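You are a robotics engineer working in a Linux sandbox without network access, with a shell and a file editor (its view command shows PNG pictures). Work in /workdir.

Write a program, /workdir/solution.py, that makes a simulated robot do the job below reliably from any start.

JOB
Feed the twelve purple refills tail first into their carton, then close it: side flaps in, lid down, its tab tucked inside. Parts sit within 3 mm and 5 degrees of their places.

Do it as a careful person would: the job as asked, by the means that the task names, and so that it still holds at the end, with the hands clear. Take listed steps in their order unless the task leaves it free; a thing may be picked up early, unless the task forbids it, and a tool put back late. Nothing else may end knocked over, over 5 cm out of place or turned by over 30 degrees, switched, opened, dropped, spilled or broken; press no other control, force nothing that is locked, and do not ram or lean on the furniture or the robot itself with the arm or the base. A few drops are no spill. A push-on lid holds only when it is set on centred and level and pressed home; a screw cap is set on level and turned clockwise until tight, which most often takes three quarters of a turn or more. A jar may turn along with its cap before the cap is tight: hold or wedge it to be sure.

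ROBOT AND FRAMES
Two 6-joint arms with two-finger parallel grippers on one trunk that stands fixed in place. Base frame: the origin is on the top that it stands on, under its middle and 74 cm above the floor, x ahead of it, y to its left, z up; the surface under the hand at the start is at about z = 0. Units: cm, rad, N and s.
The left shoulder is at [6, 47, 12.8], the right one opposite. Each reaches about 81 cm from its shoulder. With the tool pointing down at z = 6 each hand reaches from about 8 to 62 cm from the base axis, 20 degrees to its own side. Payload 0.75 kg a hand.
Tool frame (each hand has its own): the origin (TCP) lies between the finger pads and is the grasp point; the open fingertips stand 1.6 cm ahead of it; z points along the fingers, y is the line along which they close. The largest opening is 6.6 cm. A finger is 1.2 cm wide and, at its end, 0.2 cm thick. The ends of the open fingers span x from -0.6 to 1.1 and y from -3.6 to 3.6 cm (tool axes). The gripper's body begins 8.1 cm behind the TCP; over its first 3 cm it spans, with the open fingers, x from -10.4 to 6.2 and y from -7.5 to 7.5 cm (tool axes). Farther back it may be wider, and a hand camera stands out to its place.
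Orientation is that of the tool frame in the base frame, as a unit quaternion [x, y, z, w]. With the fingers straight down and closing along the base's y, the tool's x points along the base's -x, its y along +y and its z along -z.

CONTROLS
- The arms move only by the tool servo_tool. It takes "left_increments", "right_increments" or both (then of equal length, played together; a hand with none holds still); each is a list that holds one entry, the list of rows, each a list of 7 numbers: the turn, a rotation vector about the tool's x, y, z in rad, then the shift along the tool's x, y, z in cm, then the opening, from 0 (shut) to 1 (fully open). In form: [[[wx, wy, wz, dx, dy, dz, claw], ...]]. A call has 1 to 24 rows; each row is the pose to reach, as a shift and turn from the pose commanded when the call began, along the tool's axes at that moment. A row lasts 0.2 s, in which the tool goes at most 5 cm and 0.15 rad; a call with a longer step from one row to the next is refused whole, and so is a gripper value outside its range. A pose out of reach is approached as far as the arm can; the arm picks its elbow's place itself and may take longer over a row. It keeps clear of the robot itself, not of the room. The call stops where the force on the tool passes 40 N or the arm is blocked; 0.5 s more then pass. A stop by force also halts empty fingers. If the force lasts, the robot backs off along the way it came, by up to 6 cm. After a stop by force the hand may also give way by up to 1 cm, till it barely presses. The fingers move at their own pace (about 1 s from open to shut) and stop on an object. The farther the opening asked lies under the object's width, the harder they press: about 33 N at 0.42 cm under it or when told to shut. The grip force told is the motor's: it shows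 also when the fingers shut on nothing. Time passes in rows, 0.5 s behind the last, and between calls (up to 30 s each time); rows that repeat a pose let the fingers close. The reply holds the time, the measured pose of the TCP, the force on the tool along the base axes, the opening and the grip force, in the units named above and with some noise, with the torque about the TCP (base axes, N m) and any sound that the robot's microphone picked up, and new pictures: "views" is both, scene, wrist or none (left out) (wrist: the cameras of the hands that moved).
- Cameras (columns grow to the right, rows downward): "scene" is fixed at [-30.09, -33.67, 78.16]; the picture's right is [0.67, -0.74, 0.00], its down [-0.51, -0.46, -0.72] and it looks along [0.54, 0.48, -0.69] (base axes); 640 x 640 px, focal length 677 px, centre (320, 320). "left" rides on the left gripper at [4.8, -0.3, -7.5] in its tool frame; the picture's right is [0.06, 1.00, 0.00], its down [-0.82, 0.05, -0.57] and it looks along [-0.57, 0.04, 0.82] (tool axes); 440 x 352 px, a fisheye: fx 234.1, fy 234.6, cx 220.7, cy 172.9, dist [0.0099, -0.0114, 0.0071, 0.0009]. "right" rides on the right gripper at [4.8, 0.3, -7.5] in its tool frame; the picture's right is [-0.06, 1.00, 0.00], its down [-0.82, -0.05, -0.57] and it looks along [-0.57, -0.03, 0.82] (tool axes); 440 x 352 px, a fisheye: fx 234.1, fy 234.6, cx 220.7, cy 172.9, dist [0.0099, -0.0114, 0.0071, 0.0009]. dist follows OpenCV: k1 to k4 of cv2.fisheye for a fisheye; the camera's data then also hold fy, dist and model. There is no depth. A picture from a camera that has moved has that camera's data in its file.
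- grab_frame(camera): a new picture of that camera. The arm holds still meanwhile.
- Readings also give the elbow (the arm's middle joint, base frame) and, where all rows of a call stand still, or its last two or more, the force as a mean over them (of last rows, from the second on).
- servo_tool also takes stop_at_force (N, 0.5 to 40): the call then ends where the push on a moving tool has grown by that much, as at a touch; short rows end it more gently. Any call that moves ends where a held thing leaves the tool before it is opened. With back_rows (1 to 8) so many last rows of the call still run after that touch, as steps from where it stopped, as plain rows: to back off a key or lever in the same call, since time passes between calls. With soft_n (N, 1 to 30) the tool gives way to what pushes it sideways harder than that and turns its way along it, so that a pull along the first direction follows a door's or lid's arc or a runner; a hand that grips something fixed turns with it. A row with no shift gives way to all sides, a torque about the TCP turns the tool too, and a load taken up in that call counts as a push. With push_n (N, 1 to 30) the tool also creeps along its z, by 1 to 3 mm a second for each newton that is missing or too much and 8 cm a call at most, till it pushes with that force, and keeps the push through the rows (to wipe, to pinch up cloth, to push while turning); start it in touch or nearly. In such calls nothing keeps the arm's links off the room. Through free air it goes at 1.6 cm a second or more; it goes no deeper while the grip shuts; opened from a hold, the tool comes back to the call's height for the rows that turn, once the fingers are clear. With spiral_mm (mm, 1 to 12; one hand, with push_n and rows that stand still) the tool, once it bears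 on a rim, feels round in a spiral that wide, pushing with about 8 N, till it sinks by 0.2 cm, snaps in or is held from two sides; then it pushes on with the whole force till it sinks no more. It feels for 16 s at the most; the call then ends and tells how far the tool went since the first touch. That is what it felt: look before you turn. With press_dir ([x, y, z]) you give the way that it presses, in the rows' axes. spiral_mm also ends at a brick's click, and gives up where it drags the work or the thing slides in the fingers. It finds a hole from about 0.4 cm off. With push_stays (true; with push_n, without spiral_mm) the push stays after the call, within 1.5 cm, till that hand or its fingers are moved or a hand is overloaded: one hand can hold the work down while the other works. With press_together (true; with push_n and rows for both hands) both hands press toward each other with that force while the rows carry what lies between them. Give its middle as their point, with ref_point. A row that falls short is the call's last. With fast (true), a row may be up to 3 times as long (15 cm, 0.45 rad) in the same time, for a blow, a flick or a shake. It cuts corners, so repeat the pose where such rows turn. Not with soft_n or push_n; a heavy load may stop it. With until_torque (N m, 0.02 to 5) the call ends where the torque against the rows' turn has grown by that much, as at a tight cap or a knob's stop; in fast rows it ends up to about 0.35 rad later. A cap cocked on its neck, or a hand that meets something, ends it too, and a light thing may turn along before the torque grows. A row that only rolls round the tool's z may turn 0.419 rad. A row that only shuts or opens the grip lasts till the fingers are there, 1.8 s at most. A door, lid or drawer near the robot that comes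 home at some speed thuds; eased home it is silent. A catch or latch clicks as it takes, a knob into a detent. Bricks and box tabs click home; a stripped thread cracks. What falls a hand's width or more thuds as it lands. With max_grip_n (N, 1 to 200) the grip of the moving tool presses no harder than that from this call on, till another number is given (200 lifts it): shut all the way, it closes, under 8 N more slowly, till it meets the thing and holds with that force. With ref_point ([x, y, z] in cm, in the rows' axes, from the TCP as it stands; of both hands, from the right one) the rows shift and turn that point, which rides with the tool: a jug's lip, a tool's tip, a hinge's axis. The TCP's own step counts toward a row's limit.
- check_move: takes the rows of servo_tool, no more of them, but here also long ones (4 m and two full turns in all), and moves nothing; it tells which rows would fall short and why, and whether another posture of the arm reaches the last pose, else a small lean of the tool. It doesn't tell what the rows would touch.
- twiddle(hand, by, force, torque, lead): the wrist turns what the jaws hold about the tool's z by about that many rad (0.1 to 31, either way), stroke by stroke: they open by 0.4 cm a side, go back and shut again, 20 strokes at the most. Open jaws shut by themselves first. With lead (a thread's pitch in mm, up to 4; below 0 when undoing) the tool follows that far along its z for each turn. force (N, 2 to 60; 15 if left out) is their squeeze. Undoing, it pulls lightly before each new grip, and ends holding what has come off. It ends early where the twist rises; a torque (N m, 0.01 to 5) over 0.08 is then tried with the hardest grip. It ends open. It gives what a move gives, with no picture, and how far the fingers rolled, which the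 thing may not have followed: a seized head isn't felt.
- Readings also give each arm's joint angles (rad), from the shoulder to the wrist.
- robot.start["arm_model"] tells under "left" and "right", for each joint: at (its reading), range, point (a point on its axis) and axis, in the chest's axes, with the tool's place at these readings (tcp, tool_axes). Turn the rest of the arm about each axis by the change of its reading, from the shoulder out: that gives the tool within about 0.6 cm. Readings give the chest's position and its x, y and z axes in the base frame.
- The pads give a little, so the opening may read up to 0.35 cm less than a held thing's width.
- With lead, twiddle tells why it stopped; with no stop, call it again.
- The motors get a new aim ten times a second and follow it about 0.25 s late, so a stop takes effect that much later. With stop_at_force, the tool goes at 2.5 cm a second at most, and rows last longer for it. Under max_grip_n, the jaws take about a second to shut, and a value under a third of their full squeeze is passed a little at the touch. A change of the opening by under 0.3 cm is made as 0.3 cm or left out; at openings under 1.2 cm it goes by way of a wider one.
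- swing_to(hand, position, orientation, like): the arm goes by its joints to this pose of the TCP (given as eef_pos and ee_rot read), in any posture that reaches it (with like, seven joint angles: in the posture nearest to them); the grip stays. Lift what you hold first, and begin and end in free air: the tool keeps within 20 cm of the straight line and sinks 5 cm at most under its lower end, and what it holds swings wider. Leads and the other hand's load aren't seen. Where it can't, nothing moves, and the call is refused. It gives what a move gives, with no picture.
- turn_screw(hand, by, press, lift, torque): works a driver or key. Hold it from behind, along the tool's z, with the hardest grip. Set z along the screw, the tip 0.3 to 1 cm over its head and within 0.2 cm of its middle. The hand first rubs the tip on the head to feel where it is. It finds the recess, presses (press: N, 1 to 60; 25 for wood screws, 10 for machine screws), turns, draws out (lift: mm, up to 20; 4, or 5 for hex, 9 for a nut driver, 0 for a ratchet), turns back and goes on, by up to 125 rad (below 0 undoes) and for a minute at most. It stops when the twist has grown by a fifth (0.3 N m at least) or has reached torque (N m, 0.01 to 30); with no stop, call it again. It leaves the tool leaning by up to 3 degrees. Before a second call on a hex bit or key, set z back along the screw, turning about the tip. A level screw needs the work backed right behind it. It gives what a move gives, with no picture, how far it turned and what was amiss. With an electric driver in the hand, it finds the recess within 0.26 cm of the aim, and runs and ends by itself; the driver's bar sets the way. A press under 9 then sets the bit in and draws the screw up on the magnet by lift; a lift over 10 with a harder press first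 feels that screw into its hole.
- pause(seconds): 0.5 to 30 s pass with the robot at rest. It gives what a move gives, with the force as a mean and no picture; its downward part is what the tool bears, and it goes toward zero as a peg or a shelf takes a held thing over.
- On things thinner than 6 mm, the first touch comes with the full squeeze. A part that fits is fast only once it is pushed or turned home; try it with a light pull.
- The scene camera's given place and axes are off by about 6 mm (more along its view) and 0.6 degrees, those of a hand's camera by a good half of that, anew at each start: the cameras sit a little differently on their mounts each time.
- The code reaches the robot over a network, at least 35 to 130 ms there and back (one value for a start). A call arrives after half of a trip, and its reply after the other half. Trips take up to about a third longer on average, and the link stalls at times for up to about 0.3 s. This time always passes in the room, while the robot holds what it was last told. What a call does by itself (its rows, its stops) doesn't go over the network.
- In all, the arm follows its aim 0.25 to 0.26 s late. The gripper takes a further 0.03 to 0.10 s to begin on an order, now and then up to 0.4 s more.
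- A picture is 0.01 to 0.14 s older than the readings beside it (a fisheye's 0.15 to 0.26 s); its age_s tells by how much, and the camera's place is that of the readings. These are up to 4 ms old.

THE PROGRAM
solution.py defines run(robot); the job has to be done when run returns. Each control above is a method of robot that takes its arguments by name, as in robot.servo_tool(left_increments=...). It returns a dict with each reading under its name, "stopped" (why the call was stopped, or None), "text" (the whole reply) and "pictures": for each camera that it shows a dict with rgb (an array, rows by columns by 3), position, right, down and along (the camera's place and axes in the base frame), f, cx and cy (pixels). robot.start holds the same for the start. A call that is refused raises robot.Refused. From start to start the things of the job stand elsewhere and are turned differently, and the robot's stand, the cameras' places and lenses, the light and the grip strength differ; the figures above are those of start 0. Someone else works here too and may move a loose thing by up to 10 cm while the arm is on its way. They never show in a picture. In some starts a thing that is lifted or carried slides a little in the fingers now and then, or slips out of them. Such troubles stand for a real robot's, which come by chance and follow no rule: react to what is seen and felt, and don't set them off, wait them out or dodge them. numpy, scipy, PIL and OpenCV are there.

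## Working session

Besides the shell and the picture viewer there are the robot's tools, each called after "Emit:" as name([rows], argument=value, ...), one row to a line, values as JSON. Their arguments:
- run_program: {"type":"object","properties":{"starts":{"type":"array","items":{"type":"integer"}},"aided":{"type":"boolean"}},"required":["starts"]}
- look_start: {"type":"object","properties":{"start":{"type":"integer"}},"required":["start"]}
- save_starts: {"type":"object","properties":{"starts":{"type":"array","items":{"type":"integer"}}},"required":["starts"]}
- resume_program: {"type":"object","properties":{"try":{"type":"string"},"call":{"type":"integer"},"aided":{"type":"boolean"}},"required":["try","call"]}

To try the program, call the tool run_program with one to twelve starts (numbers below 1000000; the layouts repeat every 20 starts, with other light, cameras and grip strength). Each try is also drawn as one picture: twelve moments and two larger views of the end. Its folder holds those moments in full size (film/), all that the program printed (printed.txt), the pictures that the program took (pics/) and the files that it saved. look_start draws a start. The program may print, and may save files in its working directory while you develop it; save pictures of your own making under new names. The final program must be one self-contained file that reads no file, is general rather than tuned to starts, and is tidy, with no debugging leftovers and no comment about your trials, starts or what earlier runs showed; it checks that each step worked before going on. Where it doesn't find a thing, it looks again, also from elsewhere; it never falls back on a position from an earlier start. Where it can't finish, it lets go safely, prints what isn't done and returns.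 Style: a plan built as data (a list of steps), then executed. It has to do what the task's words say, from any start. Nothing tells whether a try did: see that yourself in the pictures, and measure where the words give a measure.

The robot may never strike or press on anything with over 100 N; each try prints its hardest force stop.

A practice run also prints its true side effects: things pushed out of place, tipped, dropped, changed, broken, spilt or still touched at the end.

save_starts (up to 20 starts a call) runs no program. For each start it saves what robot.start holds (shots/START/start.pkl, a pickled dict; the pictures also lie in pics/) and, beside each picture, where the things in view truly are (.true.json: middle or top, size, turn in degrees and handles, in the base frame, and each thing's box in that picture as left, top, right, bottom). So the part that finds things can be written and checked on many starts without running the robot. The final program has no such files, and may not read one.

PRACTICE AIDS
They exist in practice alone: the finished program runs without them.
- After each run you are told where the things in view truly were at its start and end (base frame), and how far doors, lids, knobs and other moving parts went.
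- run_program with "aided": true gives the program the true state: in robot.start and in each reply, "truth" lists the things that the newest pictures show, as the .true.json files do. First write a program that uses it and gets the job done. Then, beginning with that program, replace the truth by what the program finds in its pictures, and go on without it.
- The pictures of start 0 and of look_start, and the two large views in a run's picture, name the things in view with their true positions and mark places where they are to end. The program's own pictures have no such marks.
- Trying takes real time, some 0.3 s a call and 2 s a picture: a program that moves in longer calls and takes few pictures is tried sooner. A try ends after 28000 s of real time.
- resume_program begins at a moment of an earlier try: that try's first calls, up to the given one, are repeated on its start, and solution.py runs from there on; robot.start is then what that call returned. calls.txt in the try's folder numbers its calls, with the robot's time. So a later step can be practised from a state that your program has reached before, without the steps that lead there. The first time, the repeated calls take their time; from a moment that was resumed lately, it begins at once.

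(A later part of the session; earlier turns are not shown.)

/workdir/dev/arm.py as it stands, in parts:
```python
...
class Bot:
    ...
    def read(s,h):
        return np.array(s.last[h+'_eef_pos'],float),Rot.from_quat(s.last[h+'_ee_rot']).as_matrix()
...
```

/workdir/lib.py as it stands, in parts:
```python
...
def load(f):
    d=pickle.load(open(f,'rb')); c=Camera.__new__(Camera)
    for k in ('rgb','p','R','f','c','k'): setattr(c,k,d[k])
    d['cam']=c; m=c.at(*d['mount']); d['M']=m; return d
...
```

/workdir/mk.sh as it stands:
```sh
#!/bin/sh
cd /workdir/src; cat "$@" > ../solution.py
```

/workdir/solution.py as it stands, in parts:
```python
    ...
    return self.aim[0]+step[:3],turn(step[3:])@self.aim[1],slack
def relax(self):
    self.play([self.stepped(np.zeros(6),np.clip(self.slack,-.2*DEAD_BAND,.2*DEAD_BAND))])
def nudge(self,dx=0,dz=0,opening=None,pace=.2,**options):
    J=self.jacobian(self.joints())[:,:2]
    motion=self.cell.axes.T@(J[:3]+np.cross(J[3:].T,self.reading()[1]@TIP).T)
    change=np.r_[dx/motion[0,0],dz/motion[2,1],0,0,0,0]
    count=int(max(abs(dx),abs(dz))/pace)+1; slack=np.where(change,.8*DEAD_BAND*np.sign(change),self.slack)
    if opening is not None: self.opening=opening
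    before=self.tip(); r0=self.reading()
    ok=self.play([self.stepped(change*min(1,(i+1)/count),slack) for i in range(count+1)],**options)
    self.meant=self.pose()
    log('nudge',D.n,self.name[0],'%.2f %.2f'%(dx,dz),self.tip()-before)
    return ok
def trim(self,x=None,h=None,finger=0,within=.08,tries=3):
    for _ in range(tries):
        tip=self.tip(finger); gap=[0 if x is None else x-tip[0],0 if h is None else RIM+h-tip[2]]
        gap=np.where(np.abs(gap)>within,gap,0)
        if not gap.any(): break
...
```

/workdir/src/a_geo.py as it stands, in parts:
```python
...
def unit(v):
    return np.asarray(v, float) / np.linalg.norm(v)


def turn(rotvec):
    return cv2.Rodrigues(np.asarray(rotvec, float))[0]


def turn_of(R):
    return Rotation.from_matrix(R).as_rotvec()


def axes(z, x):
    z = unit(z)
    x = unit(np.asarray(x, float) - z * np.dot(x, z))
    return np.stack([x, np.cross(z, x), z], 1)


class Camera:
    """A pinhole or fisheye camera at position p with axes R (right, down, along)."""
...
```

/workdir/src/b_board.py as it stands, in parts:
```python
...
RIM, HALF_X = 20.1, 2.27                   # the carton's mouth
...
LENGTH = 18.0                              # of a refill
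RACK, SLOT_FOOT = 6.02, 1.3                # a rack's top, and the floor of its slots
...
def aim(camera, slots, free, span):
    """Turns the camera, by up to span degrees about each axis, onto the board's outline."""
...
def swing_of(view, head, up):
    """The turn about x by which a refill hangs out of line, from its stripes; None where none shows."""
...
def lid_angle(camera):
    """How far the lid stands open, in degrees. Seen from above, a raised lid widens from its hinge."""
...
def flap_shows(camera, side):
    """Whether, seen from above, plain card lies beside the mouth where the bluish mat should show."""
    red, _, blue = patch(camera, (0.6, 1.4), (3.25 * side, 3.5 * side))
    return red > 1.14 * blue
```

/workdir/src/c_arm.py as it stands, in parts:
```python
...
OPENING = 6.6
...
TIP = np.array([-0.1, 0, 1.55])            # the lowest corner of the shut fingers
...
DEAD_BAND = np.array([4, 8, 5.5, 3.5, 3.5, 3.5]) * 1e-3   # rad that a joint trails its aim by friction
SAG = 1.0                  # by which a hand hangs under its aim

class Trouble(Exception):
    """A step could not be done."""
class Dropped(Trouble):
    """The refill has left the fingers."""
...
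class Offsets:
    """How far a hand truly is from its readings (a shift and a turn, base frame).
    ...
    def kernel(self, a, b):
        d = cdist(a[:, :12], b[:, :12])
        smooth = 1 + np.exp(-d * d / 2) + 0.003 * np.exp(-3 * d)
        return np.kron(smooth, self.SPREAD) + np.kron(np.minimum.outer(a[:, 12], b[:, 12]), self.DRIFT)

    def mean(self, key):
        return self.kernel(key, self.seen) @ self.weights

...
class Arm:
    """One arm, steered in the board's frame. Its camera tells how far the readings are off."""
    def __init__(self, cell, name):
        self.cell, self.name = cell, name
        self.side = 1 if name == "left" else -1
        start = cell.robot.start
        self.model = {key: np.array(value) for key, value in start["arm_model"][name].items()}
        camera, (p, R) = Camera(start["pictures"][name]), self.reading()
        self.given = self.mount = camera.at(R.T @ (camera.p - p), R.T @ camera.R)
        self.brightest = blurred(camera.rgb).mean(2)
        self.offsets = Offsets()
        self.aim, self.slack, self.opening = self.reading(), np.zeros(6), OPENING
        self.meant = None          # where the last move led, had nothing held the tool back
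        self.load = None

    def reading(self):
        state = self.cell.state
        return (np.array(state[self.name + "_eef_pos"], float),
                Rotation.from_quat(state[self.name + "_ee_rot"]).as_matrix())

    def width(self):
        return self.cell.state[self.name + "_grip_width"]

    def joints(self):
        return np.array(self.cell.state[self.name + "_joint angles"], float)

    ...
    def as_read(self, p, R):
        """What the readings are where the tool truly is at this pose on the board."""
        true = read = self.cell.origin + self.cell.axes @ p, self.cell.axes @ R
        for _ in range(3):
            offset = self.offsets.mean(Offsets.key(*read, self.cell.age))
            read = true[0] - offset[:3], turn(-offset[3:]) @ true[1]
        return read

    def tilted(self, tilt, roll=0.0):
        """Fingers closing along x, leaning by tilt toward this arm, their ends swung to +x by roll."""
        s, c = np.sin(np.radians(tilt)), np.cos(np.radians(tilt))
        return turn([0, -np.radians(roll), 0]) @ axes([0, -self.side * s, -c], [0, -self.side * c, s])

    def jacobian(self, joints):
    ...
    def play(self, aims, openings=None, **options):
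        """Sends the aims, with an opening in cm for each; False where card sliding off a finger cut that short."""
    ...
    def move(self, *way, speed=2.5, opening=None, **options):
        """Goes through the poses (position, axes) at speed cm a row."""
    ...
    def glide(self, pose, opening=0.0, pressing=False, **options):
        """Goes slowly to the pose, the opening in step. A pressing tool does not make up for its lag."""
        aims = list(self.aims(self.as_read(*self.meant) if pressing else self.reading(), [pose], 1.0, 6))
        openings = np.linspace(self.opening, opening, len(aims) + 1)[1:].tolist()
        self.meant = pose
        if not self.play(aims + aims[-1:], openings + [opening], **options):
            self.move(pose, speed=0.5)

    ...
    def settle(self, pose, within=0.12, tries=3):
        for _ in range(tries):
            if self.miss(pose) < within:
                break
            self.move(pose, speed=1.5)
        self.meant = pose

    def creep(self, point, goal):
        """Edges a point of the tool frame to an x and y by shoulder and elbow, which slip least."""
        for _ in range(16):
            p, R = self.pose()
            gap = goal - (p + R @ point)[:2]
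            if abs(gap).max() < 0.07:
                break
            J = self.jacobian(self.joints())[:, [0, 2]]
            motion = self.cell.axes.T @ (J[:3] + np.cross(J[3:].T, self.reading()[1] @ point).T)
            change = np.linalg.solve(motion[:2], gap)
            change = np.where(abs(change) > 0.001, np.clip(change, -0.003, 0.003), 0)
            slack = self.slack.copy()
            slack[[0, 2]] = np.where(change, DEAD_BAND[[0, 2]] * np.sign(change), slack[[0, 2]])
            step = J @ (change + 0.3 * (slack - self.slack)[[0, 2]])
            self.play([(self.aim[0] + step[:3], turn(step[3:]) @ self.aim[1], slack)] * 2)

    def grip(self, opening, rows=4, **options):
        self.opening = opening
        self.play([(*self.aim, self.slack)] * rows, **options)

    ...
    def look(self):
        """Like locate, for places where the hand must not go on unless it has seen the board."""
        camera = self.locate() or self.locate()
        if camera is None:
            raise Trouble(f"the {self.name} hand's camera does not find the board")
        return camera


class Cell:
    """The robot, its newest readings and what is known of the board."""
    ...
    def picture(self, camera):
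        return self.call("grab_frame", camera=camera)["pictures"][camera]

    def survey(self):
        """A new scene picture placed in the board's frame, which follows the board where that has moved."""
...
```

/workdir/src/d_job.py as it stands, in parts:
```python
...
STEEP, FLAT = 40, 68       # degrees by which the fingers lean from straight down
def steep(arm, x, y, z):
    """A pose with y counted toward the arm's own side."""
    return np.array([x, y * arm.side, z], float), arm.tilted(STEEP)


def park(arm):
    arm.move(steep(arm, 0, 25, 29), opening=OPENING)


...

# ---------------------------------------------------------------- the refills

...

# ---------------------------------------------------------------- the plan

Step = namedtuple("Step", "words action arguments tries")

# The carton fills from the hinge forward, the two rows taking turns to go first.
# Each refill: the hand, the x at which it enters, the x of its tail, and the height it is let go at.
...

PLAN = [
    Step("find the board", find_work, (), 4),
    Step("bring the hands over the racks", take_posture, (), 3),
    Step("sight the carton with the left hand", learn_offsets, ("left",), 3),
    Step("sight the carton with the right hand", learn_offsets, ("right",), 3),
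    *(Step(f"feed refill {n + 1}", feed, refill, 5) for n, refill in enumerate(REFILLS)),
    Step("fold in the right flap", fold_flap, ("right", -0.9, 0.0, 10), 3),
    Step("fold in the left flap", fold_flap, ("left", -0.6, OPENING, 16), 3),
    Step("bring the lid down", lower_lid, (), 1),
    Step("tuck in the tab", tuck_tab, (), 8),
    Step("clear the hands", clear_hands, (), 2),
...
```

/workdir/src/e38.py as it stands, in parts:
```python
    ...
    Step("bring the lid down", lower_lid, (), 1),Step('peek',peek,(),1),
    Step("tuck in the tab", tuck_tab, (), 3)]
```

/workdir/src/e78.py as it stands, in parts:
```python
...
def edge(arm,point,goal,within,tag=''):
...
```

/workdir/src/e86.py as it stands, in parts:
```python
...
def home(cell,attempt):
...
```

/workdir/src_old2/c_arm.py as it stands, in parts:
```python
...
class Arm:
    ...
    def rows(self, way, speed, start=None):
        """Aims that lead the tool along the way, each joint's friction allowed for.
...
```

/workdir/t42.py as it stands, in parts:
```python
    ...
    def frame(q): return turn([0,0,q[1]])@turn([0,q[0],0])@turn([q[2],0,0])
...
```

View /workdir/v.png

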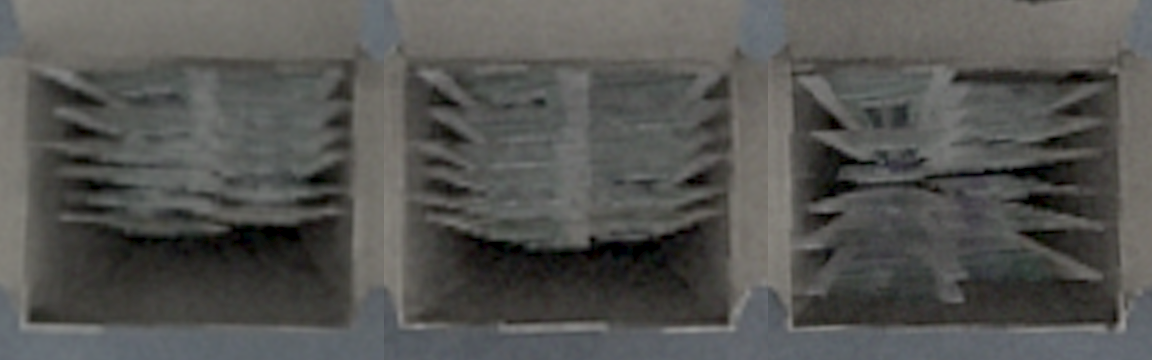

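```bash
cd /workdir; python3 - <<'E'
s=open('src/c_arm.py').read()
a=s.index('    def creep(self'); b=s.index('    def grip(self')
s=s[:a]+'''    def relax(self):
        """Takes the strain off the joints, so that the tool stays put."""
        slack = np.clip(self.slack, -0.2 * DEAD_BAND, 0.2 * DEAD_BAND)
        step = self.jacobian(self.joints()) @ (slack - self.slack)
        self.play([(self.aim[0] + step[:3], turn(step[3:]) @ self.aim[1], slack)])

    def lead(self):
        p, R = self.reading()
        return np.r_[self.aim[0] - p, turn_of(self.aim[1] @ R.T)]

    def stroke(self, poses):
        """Plays a row for each pose. Like strokes trail alike, so the last ones tell how far to lead this one."""
        lead = np.mean(self.leads[-5:] or [self.lead()], 0)
        self.play([(p + lead[:3], turn(lead[3:]) @ R, STROKE_SLACK) for p, R in (self.as_read(*pose) for pose in poses)])
        self.leads.append(self.lead())

'''+s[b:]
s=s.replace("SAG = 1.0 ","STROKE_SLACK = DEAD_BAND * [-1, 1, 1, 1, -1, -1]          # the same at the end of a stroke\nSAG = 1.0 ")
s=s.replace("        self.load = None\n\n    def reading","        self.load, self.leads = None, []\n\n    def reading")
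open('src/c2_arm.py','w').write(s)
d=open('src/d_job.py').read()
ready=d[:d.index('# ---------------------------------------------------------------- the refills')]
open('src/f1_ready.py','w').write(ready)
E
cat > src/f2_fill.py <<'E'
# ---------------------------------------------------------------- the refills

GRASP = 19.5               # the height at which a refill is taken from its rack
CARRY = 22.8               # the height at which a refill's tail travels
ROW = 1.6                  # the y at which a tail is aimed, so that it bears lightly on the side wall
INWARD = 1.0               # degrees by which the head leans off that wall meanwhile
BIAS = {"left": -0.02, "right": 0.07}      # by which a hand's camera puts the tail too far back


class Load:
    """A refill that hangs by its head in an arm's fingers: its tail and its axis in the tool frame."""

    def __init__(self, arm, slot):
        self.arm, self.slot = arm, slot
        p, R = arm.pose()
        self.tail = R.T @ (np.array([*slot, SLOT_FOOT]) - p) * [1, 0, 1]
        self.up = unit(R[2] * [1, 0, 1])
        self.reach = (p + R @ TIP)[2] - SLOT_FOOT

    def where(self):
        p, R = self.arm.pose()
        return p + R @ self.tail, R @ self.up

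    def pose(self, tail, inward=0.0):
        R = (turn([-self.arm.side * np.radians(inward), 0, 0]) @ axes([0, 0, 1], [0, 1, 0])
             @ axes(self.up, self.arm.tilted(STEEP)[1]).T)
        return np.asarray(tail, float) - R @ self.tail, R

    def bring(self, goal, within, tries, speed):
        for _ in range(tries):
            tail, up = self.where()
            if (abs(tail - goal) < within).all() and abs(up[:2]).max() < 0.011:
                break
            self.arm.move(self.pose(goal), speed=speed)

    def inspect(self, view):
        """Checks in a scene picture that the refill is there and hangs as it was taken."""
        tail, up = self.where()
        angle = swing_of(view, tail + LENGTH * up, up)
        if angle is None and self.arm.width() < 0.08:
            raise Dropped("the fingers hold no refill")
        if angle is not None and abs(angle) > np.radians(3.5):
            swung = turn(self.arm.pose()[1][0] * [0, angle, 0])
            self.tail, self.up = swung @ self.tail, swung @ self.up
            raise Trouble("the refill has swung in the fingers")

    def approach(self, goal, ahead, above, inside=0.0):
        """The pose with the tail short of its goal: ahead of it, above it (both 0 to 1) and farther from the wall."""
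        room = np.clip(goal[0] + 1.85, 0.1, 0.8)
        return self.pose(goal + [-room * ahead - inside, self.arm.side * (0.55 * above + inside), 4.5 * above], INWARD)

    def stroke(self, goal, again):
        """Comes down to the goal aslant, always the same way; again, it first goes back up."""
        back = [(0, 0, 0.35), (0.2, 0.3, 0.35), (0.7, 0.7, 0.25), (1, 1, 0.1)] + [(1, 1)] * 3 if again else []
        self.arm.stroke([self.approach(goal, *at) for at in back + [(t, t) for t in (0.8, 0.6, 0.4, 0.25, 0.1, 0, 0, 0)]])

    def miss(self, goal):
        """How far the refill is from standing upright at the goal; under 1 is near enough."""
        lean = np.degrees(turn_of(self.arm.pose()[1] @ self.pose(goal, INWARD)[1].T))
        return abs(np.r_[(self.where()[0] - goal) / [0.08, 0.15, 0.2], lean / [0.6, 0.25, 0.6]]).max()


def pick(arm):
    """Draws the outermost refill on the arm's side out of its rack."""
    slot = next((slot for slot in arm.cell.slots if slot[1] * arm.side > 0), None)
    if slot is None:
        raise Trouble("no refill is left in the racks on this side")
    x, y = slot[0], abs(slot[1])
    over, head = steep(arm, x, y + 0.7, 22.3), steep(arm, x, y + 0.7, GRASP)
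    arm.move(steep(arm, x, y, 26), over, opening=2.6)
    arm.cell.survey()
    arm.look()
    arm.settle(over, 0.3, 1)
    arm.move(head, speed=1.2)
    arm.settle(head, 0.15, 2)
    arm.look()
    arm.grip(0, 5)
    arm.load = Load(arm, slot)
    arm.cell.slots.remove(slot)
    p, R = arm.pose()
    arm.move((p + [0, 0, 6], R), speed=1.2)


def enter(load, x, y):
    """Carries the refill over the flap, and dips its tail into the mouth at x and y."""
    arm = load.arm
    here = load.where()[0]
    arm.move(load.pose([*here[:2], CARRY]))
    arm.move(load.pose([x, np.clip(here[1], -7, 7), CARRY]), load.pose([x, y, CARRY]))
    arm.move(load.pose([x, y, RIM + 1.4]), speed=1)
    view = arm.cell.survey()
    arm.look()
    load.inspect(view)
    load.bring([x, y, RIM + 0.8], [0.15, 0.2, 0.6], 6, 1)
    arm.move(load.pose([x, y, RIM - 1.8]), speed=0.5)
    if load.where()[0][2] > RIM - 1.1:
        arm.move(load.pose(load.where()[0] - [0, 0, 0.8]), speed=0.5)
    if load.where()[0][2] > RIM - 1.0:
        raise Trouble("the refill's tail has caught at the mouth")


def lower(load, x, height):
    """Slides the refill down in front of the others, till it hangs upright over x with the fingertips at that height."""
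    arm, mouth = load.arm, load.where()[0]
    goal = np.array([x + BIAS[arm.name], -arm.side * (ROW - 0.11), height - load.reach])
    first = not arm.leads
    trial = np.array([-0.6, -arm.side * 0.94, 4]) if first else goal
    p, R = top = load.approach(trial, 1, 1)
    end = p + R @ load.tail
    for z in (15, 11):
        arm.move(load.pose([*(end + (mouth - end) * (z - end[2]) / 12)[:2], z]), speed=1)
    arm.move(top, speed=1)
    if first:
        for i in range(3):
            load.stroke(trial, i > 0)
        arm.locate()
        arm.move(load.approach(trial, 1, 1), load.approach(goal, 1, 1), speed=0.8)
    for i in range(12):
        load.stroke(goal, i > 0)
        if i == 0 or load.miss(goal) < 1 + 0.1 * i:
            arm.locate()
        if load.miss(goal) < 1 + 0.1 * i:
            break
    if load.where()[0][2] > goal[2] + 1:
        raise Trouble("the refill does not slide down")


def let_go(arm):
    arm.load = None
    arm.grip(0.4, 5)
    p, R = arm.pose()
    arm.move((p + [0, 0, 1.6], R), speed=0.4)
    arm.move(steep(arm, -0.3, 0, 24), speed=1)
    arm.move(steep(arm, -0.3, 0, 26.5), opening=5.3)
    arm.locate()
    arm.move(steep(arm, 0, 12, 27))


def feed(cell, attempt, hand, x, height):
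    """One refill from its rack to its place at x, in the row across from the hand."""
    arm = cell.arms[hand]
    for other in cell.arms.values():
        if other is not arm and abs(other.pose()[0][1]) < 22:
            park(other)
    dx, y = ((0, 0.7), (0, 0.4), (-0.25, 0.7), (0.2, 0.7), (-0.4, 0.5), (0, 1))[attempt]
    try:
        if arm.load is None:
            pick(arm)
        enter(arm.load, np.clip(x - 0.8, -1.75, -0.3) + dx, -y * arm.side)
    except Dropped:
        cell.slots.insert(0, arm.load.slot)
        arm.load = None
        raise
    with suppress(Dropped):        # from here on, it can only fall into the carton
        lower(arm.load, x, height)
    let_go(arm)


E
cat > src/f3_comb.py <<'E'
# ---------------------------------------------------------------- standing the refills up


def nail(arm, x, z):
    """The shut fingers' lowest corner at x and z, between the two rows."""
    R = arm.tilted(32)
    return np.array([x, -0.1 * arm.side, z]) - R @ TIP, R


def tip_of(arm):
    p, R = arm.pose()
    return p + R @ TIP


def push_heads(arm, start, goal):
    """Dips the fingertips between the heads at start, and draws them along to the goal."""
    arm.move(nail(arm, start + 0.3, 20.6), opening=0, speed=1)
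    arm.locate()
    arm.move(nail(arm, start, 20.1), speed=0.5)
    arm.settle(nail(arm, start, 20.1))
    arm.move(nail(arm, start, 19.2), speed=0.25)
    depth = tip_of(arm)[2] - 0.15
    for _ in range(8):
        (x, _, z), (p, R) = tip_of(arm), arm.pose()
        if x < goal + 0.1:
            break
        arm.move((p + [max(goal - x, -0.7), 0, depth - z], R), speed=0.12)
    p, R = arm.pose()
    arm.move((p + [0, 0, 1], R), speed=0.2)


def view_heads(arm):
    arm.move(nail(arm, 0, 23))
    arm.move(steep(arm, -0.5, 0.5, 24.5), opening=5.3)
    return arm.look()


def stand_up(cell, attempt):
    arm = cell.arms["left"]
    arm.move(steep(arm, 0, 4, 28), opening=4)
    view_heads(arm)
    for start, goal in ((-0.25, -1.25), (0.25, -0.62), (0.72, -0.03)):
        push_heads(arm, start, goal)
    view_heads(arm)
    arm.move(steep(arm, 0, 4, 28), steep(arm, 0, 12, 27))


E
cat > src/f4_close.py <<'E'
# ---------------------------------------------------------------- the closure
# The carton stands loosely, and a jolt would tip the refills. So the arms keep still
# wherever they can, and the fingers do the work by opening and closing.

HINGE = np.array([2.03, 0.1])              # of the lid: x, and height over the rim


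def fingertip(arm, R, x, y, height, opening=0.0):
    """The pose that has the front finger's lowest corner at x and y, and that high over the rim."""
    across = R[:, 1] * np.sign(R[0, 1])
    return np.array([x, y * arm.side, RIM + height]) + across * opening / 2 - R @ TIP, R


def flat(arm, x, y, height, opening, twist, tilt=64):
    """Fingers that come from the side, twisted so that the back one is the higher."""
    return fingertip(arm, arm.tilted(tilt) @ turn([0, 0, np.radians(twist) * arm.side]), x, y, height, opening)


def rolled(arm, x, height, opening, roll):
    """Fingers that come from above, their ends swung forward by roll."""
    return fingertip(arm, arm.tilted(STEEP, -roll), x, 0, height, opening)


def corner(arm, opening):
    """Where the front finger's lowest corner is at this opening: x, y and height over the rim."""
    p, R = arm.pose()
    return p + R @ TIP - R[:, 1] * np.sign(R[0, 1]) * opening / 2 - [0, 0, RIM]


def work_fingers(arm, reached, first=1.3, last=OPENING):
    """Opens or closes slowly, the arm at rest, until the front finger's corner has reached a place."""
    goal = next((w for w in np.linspace(first, last, 100) if reached(corner(arm, w))), last)
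    steps = int(abs(goal - arm.opening) / 0.31)
    arm.play([(*arm.aim, arm.slack)] * steps, np.linspace(arm.opening, goal, steps + 1)[1:].tolist())


def lid_under(tip):
    """The angle, in degrees, of a lid that leans against the lower finger, whose corner is at tip."""
    x, z = (tip[[0, 2]] + [[-1.4, 0.48], [-0.5, 0.08]] - HINGE).T
    return np.degrees(np.arctan2(z, -x) - np.arcsin(np.minimum(1, 0.15 / np.hypot(x, z)))).min()


def press_lid(arm, *angles):
    for angle in angles:
        work_fingers(arm, lambda tip: lid_under(tip) < angle)


def stand_by(arm):
    arm.move((np.array([0, 14 * arm.side, 27]), arm.tilted(FLAT)), opening=OPENING)


def view_from_above(arm):
    arm.move(steep(arm, 0, -1, 27), opening=OPENING)
    return arm.look()


def crease_tab(cell, attempt):
    """Bends the tab at its crease: the left fingers back the open lid, the right ones sweep over its edge."""
    left, right = cell.arms.values()
    for arm in (left, right):
        arm.move(steep(arm, 0, 10, 28), opening=5)
        arm.look()
    anvil = flat(left, 3.75, 1.85, 2.5, 0, 56, 68)
    left.move(flat(left, 2.5, 3.5, 5, 0, 56, 68), opening=0)
    left.locate()
    left.move(flat(left, 2.7, 1.85, 3, 0, 56, 68), anvil, speed=0.7)
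    left.settle(anvil)
    right.move(rolled(right, 6, 7, 0, 35), opening=0)
    right.locate()
    right.move(rolled(right, 6, 4, 0, 35), speed=1)
    right.settle(rolled(right, 6, 4, 0, 35))
    for x, height, speed in ((4.1, 4, 0.25), (3.6, 3.8, 0.15), (3.3, 3.6, 0.15)):
        right.move(rolled(right, x, height, 0, 35), speed=speed)
    right.move(rolled(right, 3.6, 6, 0, 35), steep(right, 1, 7, 28), speed=1)
    left.move(flat(left, 3, 4.5, 3.4, 0, 56, 68), speed=0.7)
    left.move(steep(left, 0, 9, 28))
    stand_by(right)


def fold_flap(cell, attempt, hand, x, opening, twist):
    """Sweeps the flap on the hand's side inward with the front finger, which stays on it."""
    arm = cell.arms[hand]
    stand_by(arm)
    cell.survey()
    arm.look()
    arm.move(flat(arm, -1, 6, 2, opening, twist), opening=opening)
    arm.locate()
    outside, under, bent, down = (flat(arm, x, y, height, opening, twist)
                                  for y, height in ((5.2, 0.9), (3.6, 0.9), (2.2, 1.5), (0.9, 0.65)))
    arm.move(outside)
    arm.locate()
    arm.settle(outside)
    arm.move(under, bent, speed=0.5)
    arm.move(down, speed=0.5)
    arm.relax()
    arm.locate()
    if np.linalg.norm(arm.pose()[0] - down[0]) > 0.8:
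        raise Trouble("the finger has not got onto the flap")


def slide_off(arm, rise):
    p, R = arm.pose()
    arm.move((p + [0, 1.5 * arm.side, rise], R), (p + [0, 4.5 * arm.side, 2 * rise], R), speed=0.4)


def take_lid(arm):
    """Brings the fingers over the half-shut lid, one above the other, so that opening them presses it down."""
    p, R = over = flat(arm, -0.1, 1.5, 0.2, 6.0, 67, 82)
    arm.move((p + [0, 4 * arm.side, 1.2], R), opening=4)
    arm.locate()
    arm.move((p + [0, 0, 1.2], R), speed=1, opening=0)
    arm.move(over, speed=0.5)
    arm.locate()
    arm.settle(over, 0.2)
    arm.relax()
    arm.grip(1.3)
    press_lid(arm, 39)


def lower_lid(cell, attempt):
    """The left hand's back finger draws the lid over the flaps; the right hand then takes it over."""
    left, right = cell.arms.values()
    for height, opening, twist in ((0.75, 4.2, 24), (0.65, 3.0, 32)):
        left.glide(flat(left, -0.5, 0.9, height, opening, twist), opening)
    work_fingers(right, lambda tip: tip[2] < 0.36, 5.2)
    for height, opening, twist in ((0.5, 2.3, 38), (0.5, 1.65, 40)):
        left.glide(flat(left, -0.5, 0.9, height, opening, twist), opening)
    left.relax()
    slide_off(right, 0.5)
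    take_lid(right)
    slide_off(left, 0.3)


def pinch_tab(arm):
    """Stands the open fingers astride the lid, and closes them until the tab hangs straight down."""
    above = rolled(arm, -2.8, 3.8, OPENING, 13)
    arm.move(steep(arm, -3, 7, 25))
    arm.move((above[0] + [0, 4 * arm.side, 0.6], above[1]), opening=OPENING)
    arm.locate()
    arm.move(above)
    arm.locate()
    arm.settle(above)
    arm.move(rolled(arm, -2.8, 0.6, OPENING, 13), speed=0.3)
    arm.relax()
    arm.locate()
    for x in (-2.4, -2.08):
        work_fingers(arm, lambda tip: tip[0] > x, OPENING, 4.6)


def tuck_tab(cell, attempt):
    """The right hand holds the lid ajar, the left turns the tab under, and the right presses both home."""
    left, right = cell.arms.values()
    if attempt > 0:
        left.move(steep(left, 0, 9, 28))
        stand_by(right)
        take_lid(right)
    press_lid(right, 32, 24)
    pinch_tab(left)
    press_lid(right, 18, 12)
    left.grip(min(OPENING, left.opening + 0.35), 2)
    left.grip(OPENING, 2)
    left.move(rolled(left, -3.3, 3, OPENING, 13), speed=1)
    left.move(steep(left, 0, 4, 26))
    press_lid(right, 7, 3, -1)
    right.grip(3)
    stand_by(right)
    cell.call("pause", seconds=2)
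    camera = view_from_above(left)
    if lid_angle(camera) > 4:
        raise Trouble("the lid does not stay down, so its tab is not home")


def clear_hands(cell, attempt):
    for arm in cell.arms.values():
        park(arm)


E
python3 - <<'E'
d=open('/workdir/src/d_job.py').read()
t=d[d.index('# ---------------------------------------------------------------- the plan'):]
a=t.index('# The carton fills'); b=t.index('PLAN = [')
t=t[:a]+'''# The carton fills from the hinge forward, the two rows taking turns.
# Each refill: the hand, the x of its tail, and the height of the fingertips as they let it go.
REFILLS = [(("left", "right")[n % 2], 1.63 - 0.652 * (n // 2) + 0.13 * (-1) ** n,
            20.6 if n == 0 else 20.4 if n > 9 else 20.1) for n in range(12)]

'''+t[b:]
t=t.replace('''feed, refill, 5) for n, refill in enumerate(REFILLS)),
    Step("fold in the right flap", fold_flap, ("right", -0.9, 0.0, 10), 3),
    Step("fold in the left flap", fold_flap, ("left", -0.6, OPENING, 16), 3),
''','''feed, refill, 6) for n, refill in enumerate(REFILLS)),
    Step("crease the tab", crease_tab, (), 2),
    Step("stand the refills upright", stand_up, (), 2),
    Step("fold in the right flap", fold_flap, ("right", 0.1, 5.6, 80), 3),
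    Step("fold in the left flap", fold_flap, ("left", -0.5, OPENING, 20), 3),
''').replace('tuck_tab, (), 8)','tuck_tab, (), 3)')
open('/workdir/src/f5_plan.py','w').write(t)
E
cat > src/z2.py <<'E'

# ---- development hooks
import pickle,sys,zlib,base64,json
np.set_printoptions(precision=2,suppress=True,linewidth=170)
class D: n=0; truth=None; O=None; cell=None; step=''; S=None; first=0; last=99; watch=True
def log(name,*a): print(*a,file=open(name+'.txt','a'))
_call=Cell.call
def call(self,control,**a):
    r=_call(self,control,**a); D.n+=1; D.cell=self
    if D.O is None and self.robot.start.get('truth'):
        for t in self.robot.start['truth']:
            if t['name'].endswith('lid'): D.O=np.array([18.8,t['pivot'][1],0])
    if r.get('truth') and control=='grab_frame': D.truth=r['truth']
    if r.get('stopped'): print(f'[{D.n}] STOP',D.step,r['stopped'][:70])
    return r
Cell.call=call
def keep(arm,cam,tag):
    pickle.dump(dict(rgb=cam.rgb,p=cam.p,R=cam.R,f=cam.f,c=cam.c,k=cam.k,arm=arm.name,pose=arm.pose(),truth=D.truth,O=D.O),open(f'{D.n:04d}_{arm.name[0]}_{tag}.pkl','wb'))
def dump(tag):
    if D.truth: log('truth',json.dumps(dict(tag=tag,n=D.n,O=D.O.tolist(),truth=D.truth)))
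def rods():
    if not D.truth: return []
    T=[(*(np.array(t['centre'])-D.O),t['tilt'],(t['yaw']+90)%180-90) for t in D.truth if t['name']=='purple ink refill']
    return sorted([r for r in T if abs(r[1])<4 and r[2]<20],key=lambda r:-r[0])
def pivot():
    for t in D.truth or []:
        if t['name'].endswith('lid'): return 'c%+.0f%+.0f'%tuple(10*(np.array(t['pivot'])-D.O-[2.1,0,0])[:2])
    return 'c?'
def leans():
    S=rods()
    return pivot()+' '+' '.join('%d'%round(10*r[0]) for r in S)+' L'+''.join('%d'%min(9,abs(90-r[3])) for r in S)+' y'+''.join('%d'%max(0,round(abs(r[1])*10-10)) for r in S)
def angles():
    d={t['name'][18:]:t for t in D.truth or [] if 'now' in t}
    return ' '.join('%s%.0f'%(k[:3],v['now']) for k,v in sorted(d.items()))
def tips(a):
    p,R=a.pose(); c=R[:,1]*np.sign(R[0,1]); w=a.width()
    return 'F%s w%.2f'%((p+R@TIP-c*w/2)-[0,0,RIM],w)
def watch(arm,tag):
    if D.watch and D.truth:
        arm.cell.picture('scene')
        log('ob',D.n,arm.name[0],tag,tips(arm),angles(),pivot(),'L'+''.join('%d'%min(9,abs(90-r[3])) for r in rods()))
def after(name,tag=None,who=None):
    f=globals()[name]
    def g(*a,**k):
        r=f(*a,**k); watch(a[0] if isinstance(a[0],Arm) else a[0].arms[who or a[2]],tag or name); return r
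    globals()[name]=g
_locate=Arm.locate
def locate(self):
    p0,R0=self.pose(); cam=_locate(self); p,R=self.pose(); by=sys._getframe(1).f_code.co_name
    log('locate',f'[{D.n}] {self.name[0]} {D.step}','LOST' if cam is None else '',p,'jump',p-p0,np.degrees(turn_of(R@R0.T)).round(1))
    if by=='let_go': dump(D.step); log('fill',D.n,D.step[12:],leans()); keep(self,cam or self.camera(),'fill')
    if by=='lower' and self.load and D.truth:
        tail,up=self.load.where(); mid=tail+9*up; c=min(rods(),key=lambda t:np.linalg.norm(t[:3]-mid))
        log('held',D.n,D.step,self.name[0],'low',np.array(c[:3])-mid,c[3],'strokes',len(self.leads))
    if by=='push_heads': log('ob',D.n,'before push',leans())
    return cam
Arm.locate=locate
_above=view_from_above
def view_from_above(arm):
    cam=_above(arm); keep(arm,cam,'top'); log('ob',D.n,'TOP %.1f'%lid_angle(cam),flap_shows(cam,1),flap_shows(cam,-1),angles(),pivot()); return cam
_vh=view_heads
def view_heads(arm):
    cam=_vh(arm); keep(arm,cam,'heads'); dump('heads'); log('ob',D.n,'HEADS',leans()); return cam
_inspect=Load.inspect
def inspect(self,view):
    if D.truth:
        tail,up=self.where(); mid=tail+9*up
        c,tilt=min([(np.array(t['centre'])-D.O,t['tilt']) for t in D.truth if t['name']=='purple ink refill'],key=lambda t:np.linalg.norm(t[0]-mid))
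        log('held',D.n,D.step,self.arm.name[0],'mouth',c-mid,tilt,'w %.2f'%self.arm.width())
    return _inspect(self,view)
Load.inspect=inspect
def state_of(cell,number):
    cam=lambda c:{k:v for k,v in c.__dict__.items() if k!='rgb'}
    d=dict(cell=dict({k:v for k,v in cell.__dict__.items() if k not in('robot','state','arms')},view=cam(cell.view)),O=D.O,n=D.n,number=number,arms={h:dict({k:v for k,v in a.__dict__.items() if k not in('cell','mount','offsets','given','brightest')},
        mount=cam(a.mount),offsets=(a.offsets.seen,a.offsets.firmness,a.offsets.pull)) for h,a in cell.arms.items()})
    print('STATE',D.n,repr(base64.b85encode(zlib.compress(pickle.dumps(d)))),file=open(f'state_{number}_{D.n}.txt','w'))
def restore(robot,S):
    S=pickle.loads(zlib.decompress(base64.b85decode(S)))
    def cam(d): m=Camera.__new__(Camera); m.__dict__.update(d); m.rgb=np.zeros((352,440,3),np.uint8); return m
    cell=Cell.__new__(Cell); cell.robot=robot; cell.state=dict(robot.start); cell.__dict__.update(S['cell']); cell.view=cam(cell.view); cell.arms={}
    if 'left_eef_pos' not in robot.start: cell.state.update(robot.pause(seconds=.5))
    D.n=S['n']; D.O=S['O']; D.first=S['number']
    for h,s in S['arms'].items():
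        a=Arm.__new__(Arm); a.cell=cell; s=dict(s); a.mount=cam(s.pop('mount')); a.offsets=o=Offsets(); o.seen,o.firmness,o.pull=s.pop('offsets'); a.__dict__.update(s); cell.arms[h]=a
        firm=block_diag(*o.firmness); inv=np.linalg.inv(np.eye(len(firm))+firm@o.kernel(o.seen,o.seen)); o.weights,o.gain=inv@np.concatenate(o.pull),inv@firm
    return cell
_carry=carry_out
def carry_out(cell,step):
    number=PLAN.index(step)+D.first; D.step=step.words
    if number in (4,16,17,18) and cell.view is not None: state_of(cell,number)
    ok=_carry(cell,step)
    if 16<=number<21: watch(cell.arms[step.arguments[0] if step.arguments else 'right'],'== '+step.words)
    return ok
after('work_fingers','fingers'); after('slide_off')
_run=run
def run(robot):
    global Cell
    if D.S:
        cell=restore(robot,D.S); Cell=lambda robot:cell; del PLAN[:D.first]
    del PLAN[D.last-D.first:]
    _run(robot); print(angles())
E
cat > mf.sh <<'E'
#!/bin/sh
cd /workdir; ./mk.sh a_geo.py b_board.py c2_arm.py f1_ready.py f2_fill.py f3_comb.py f4_close.py f5_plan.py "$@"; python3 -m pyflakes solution.py 2>/dev/null; python3 -c "import solution"
E
chmod +x mf.sh; ./mf.sh z2.py
```

```text
(no output)
```

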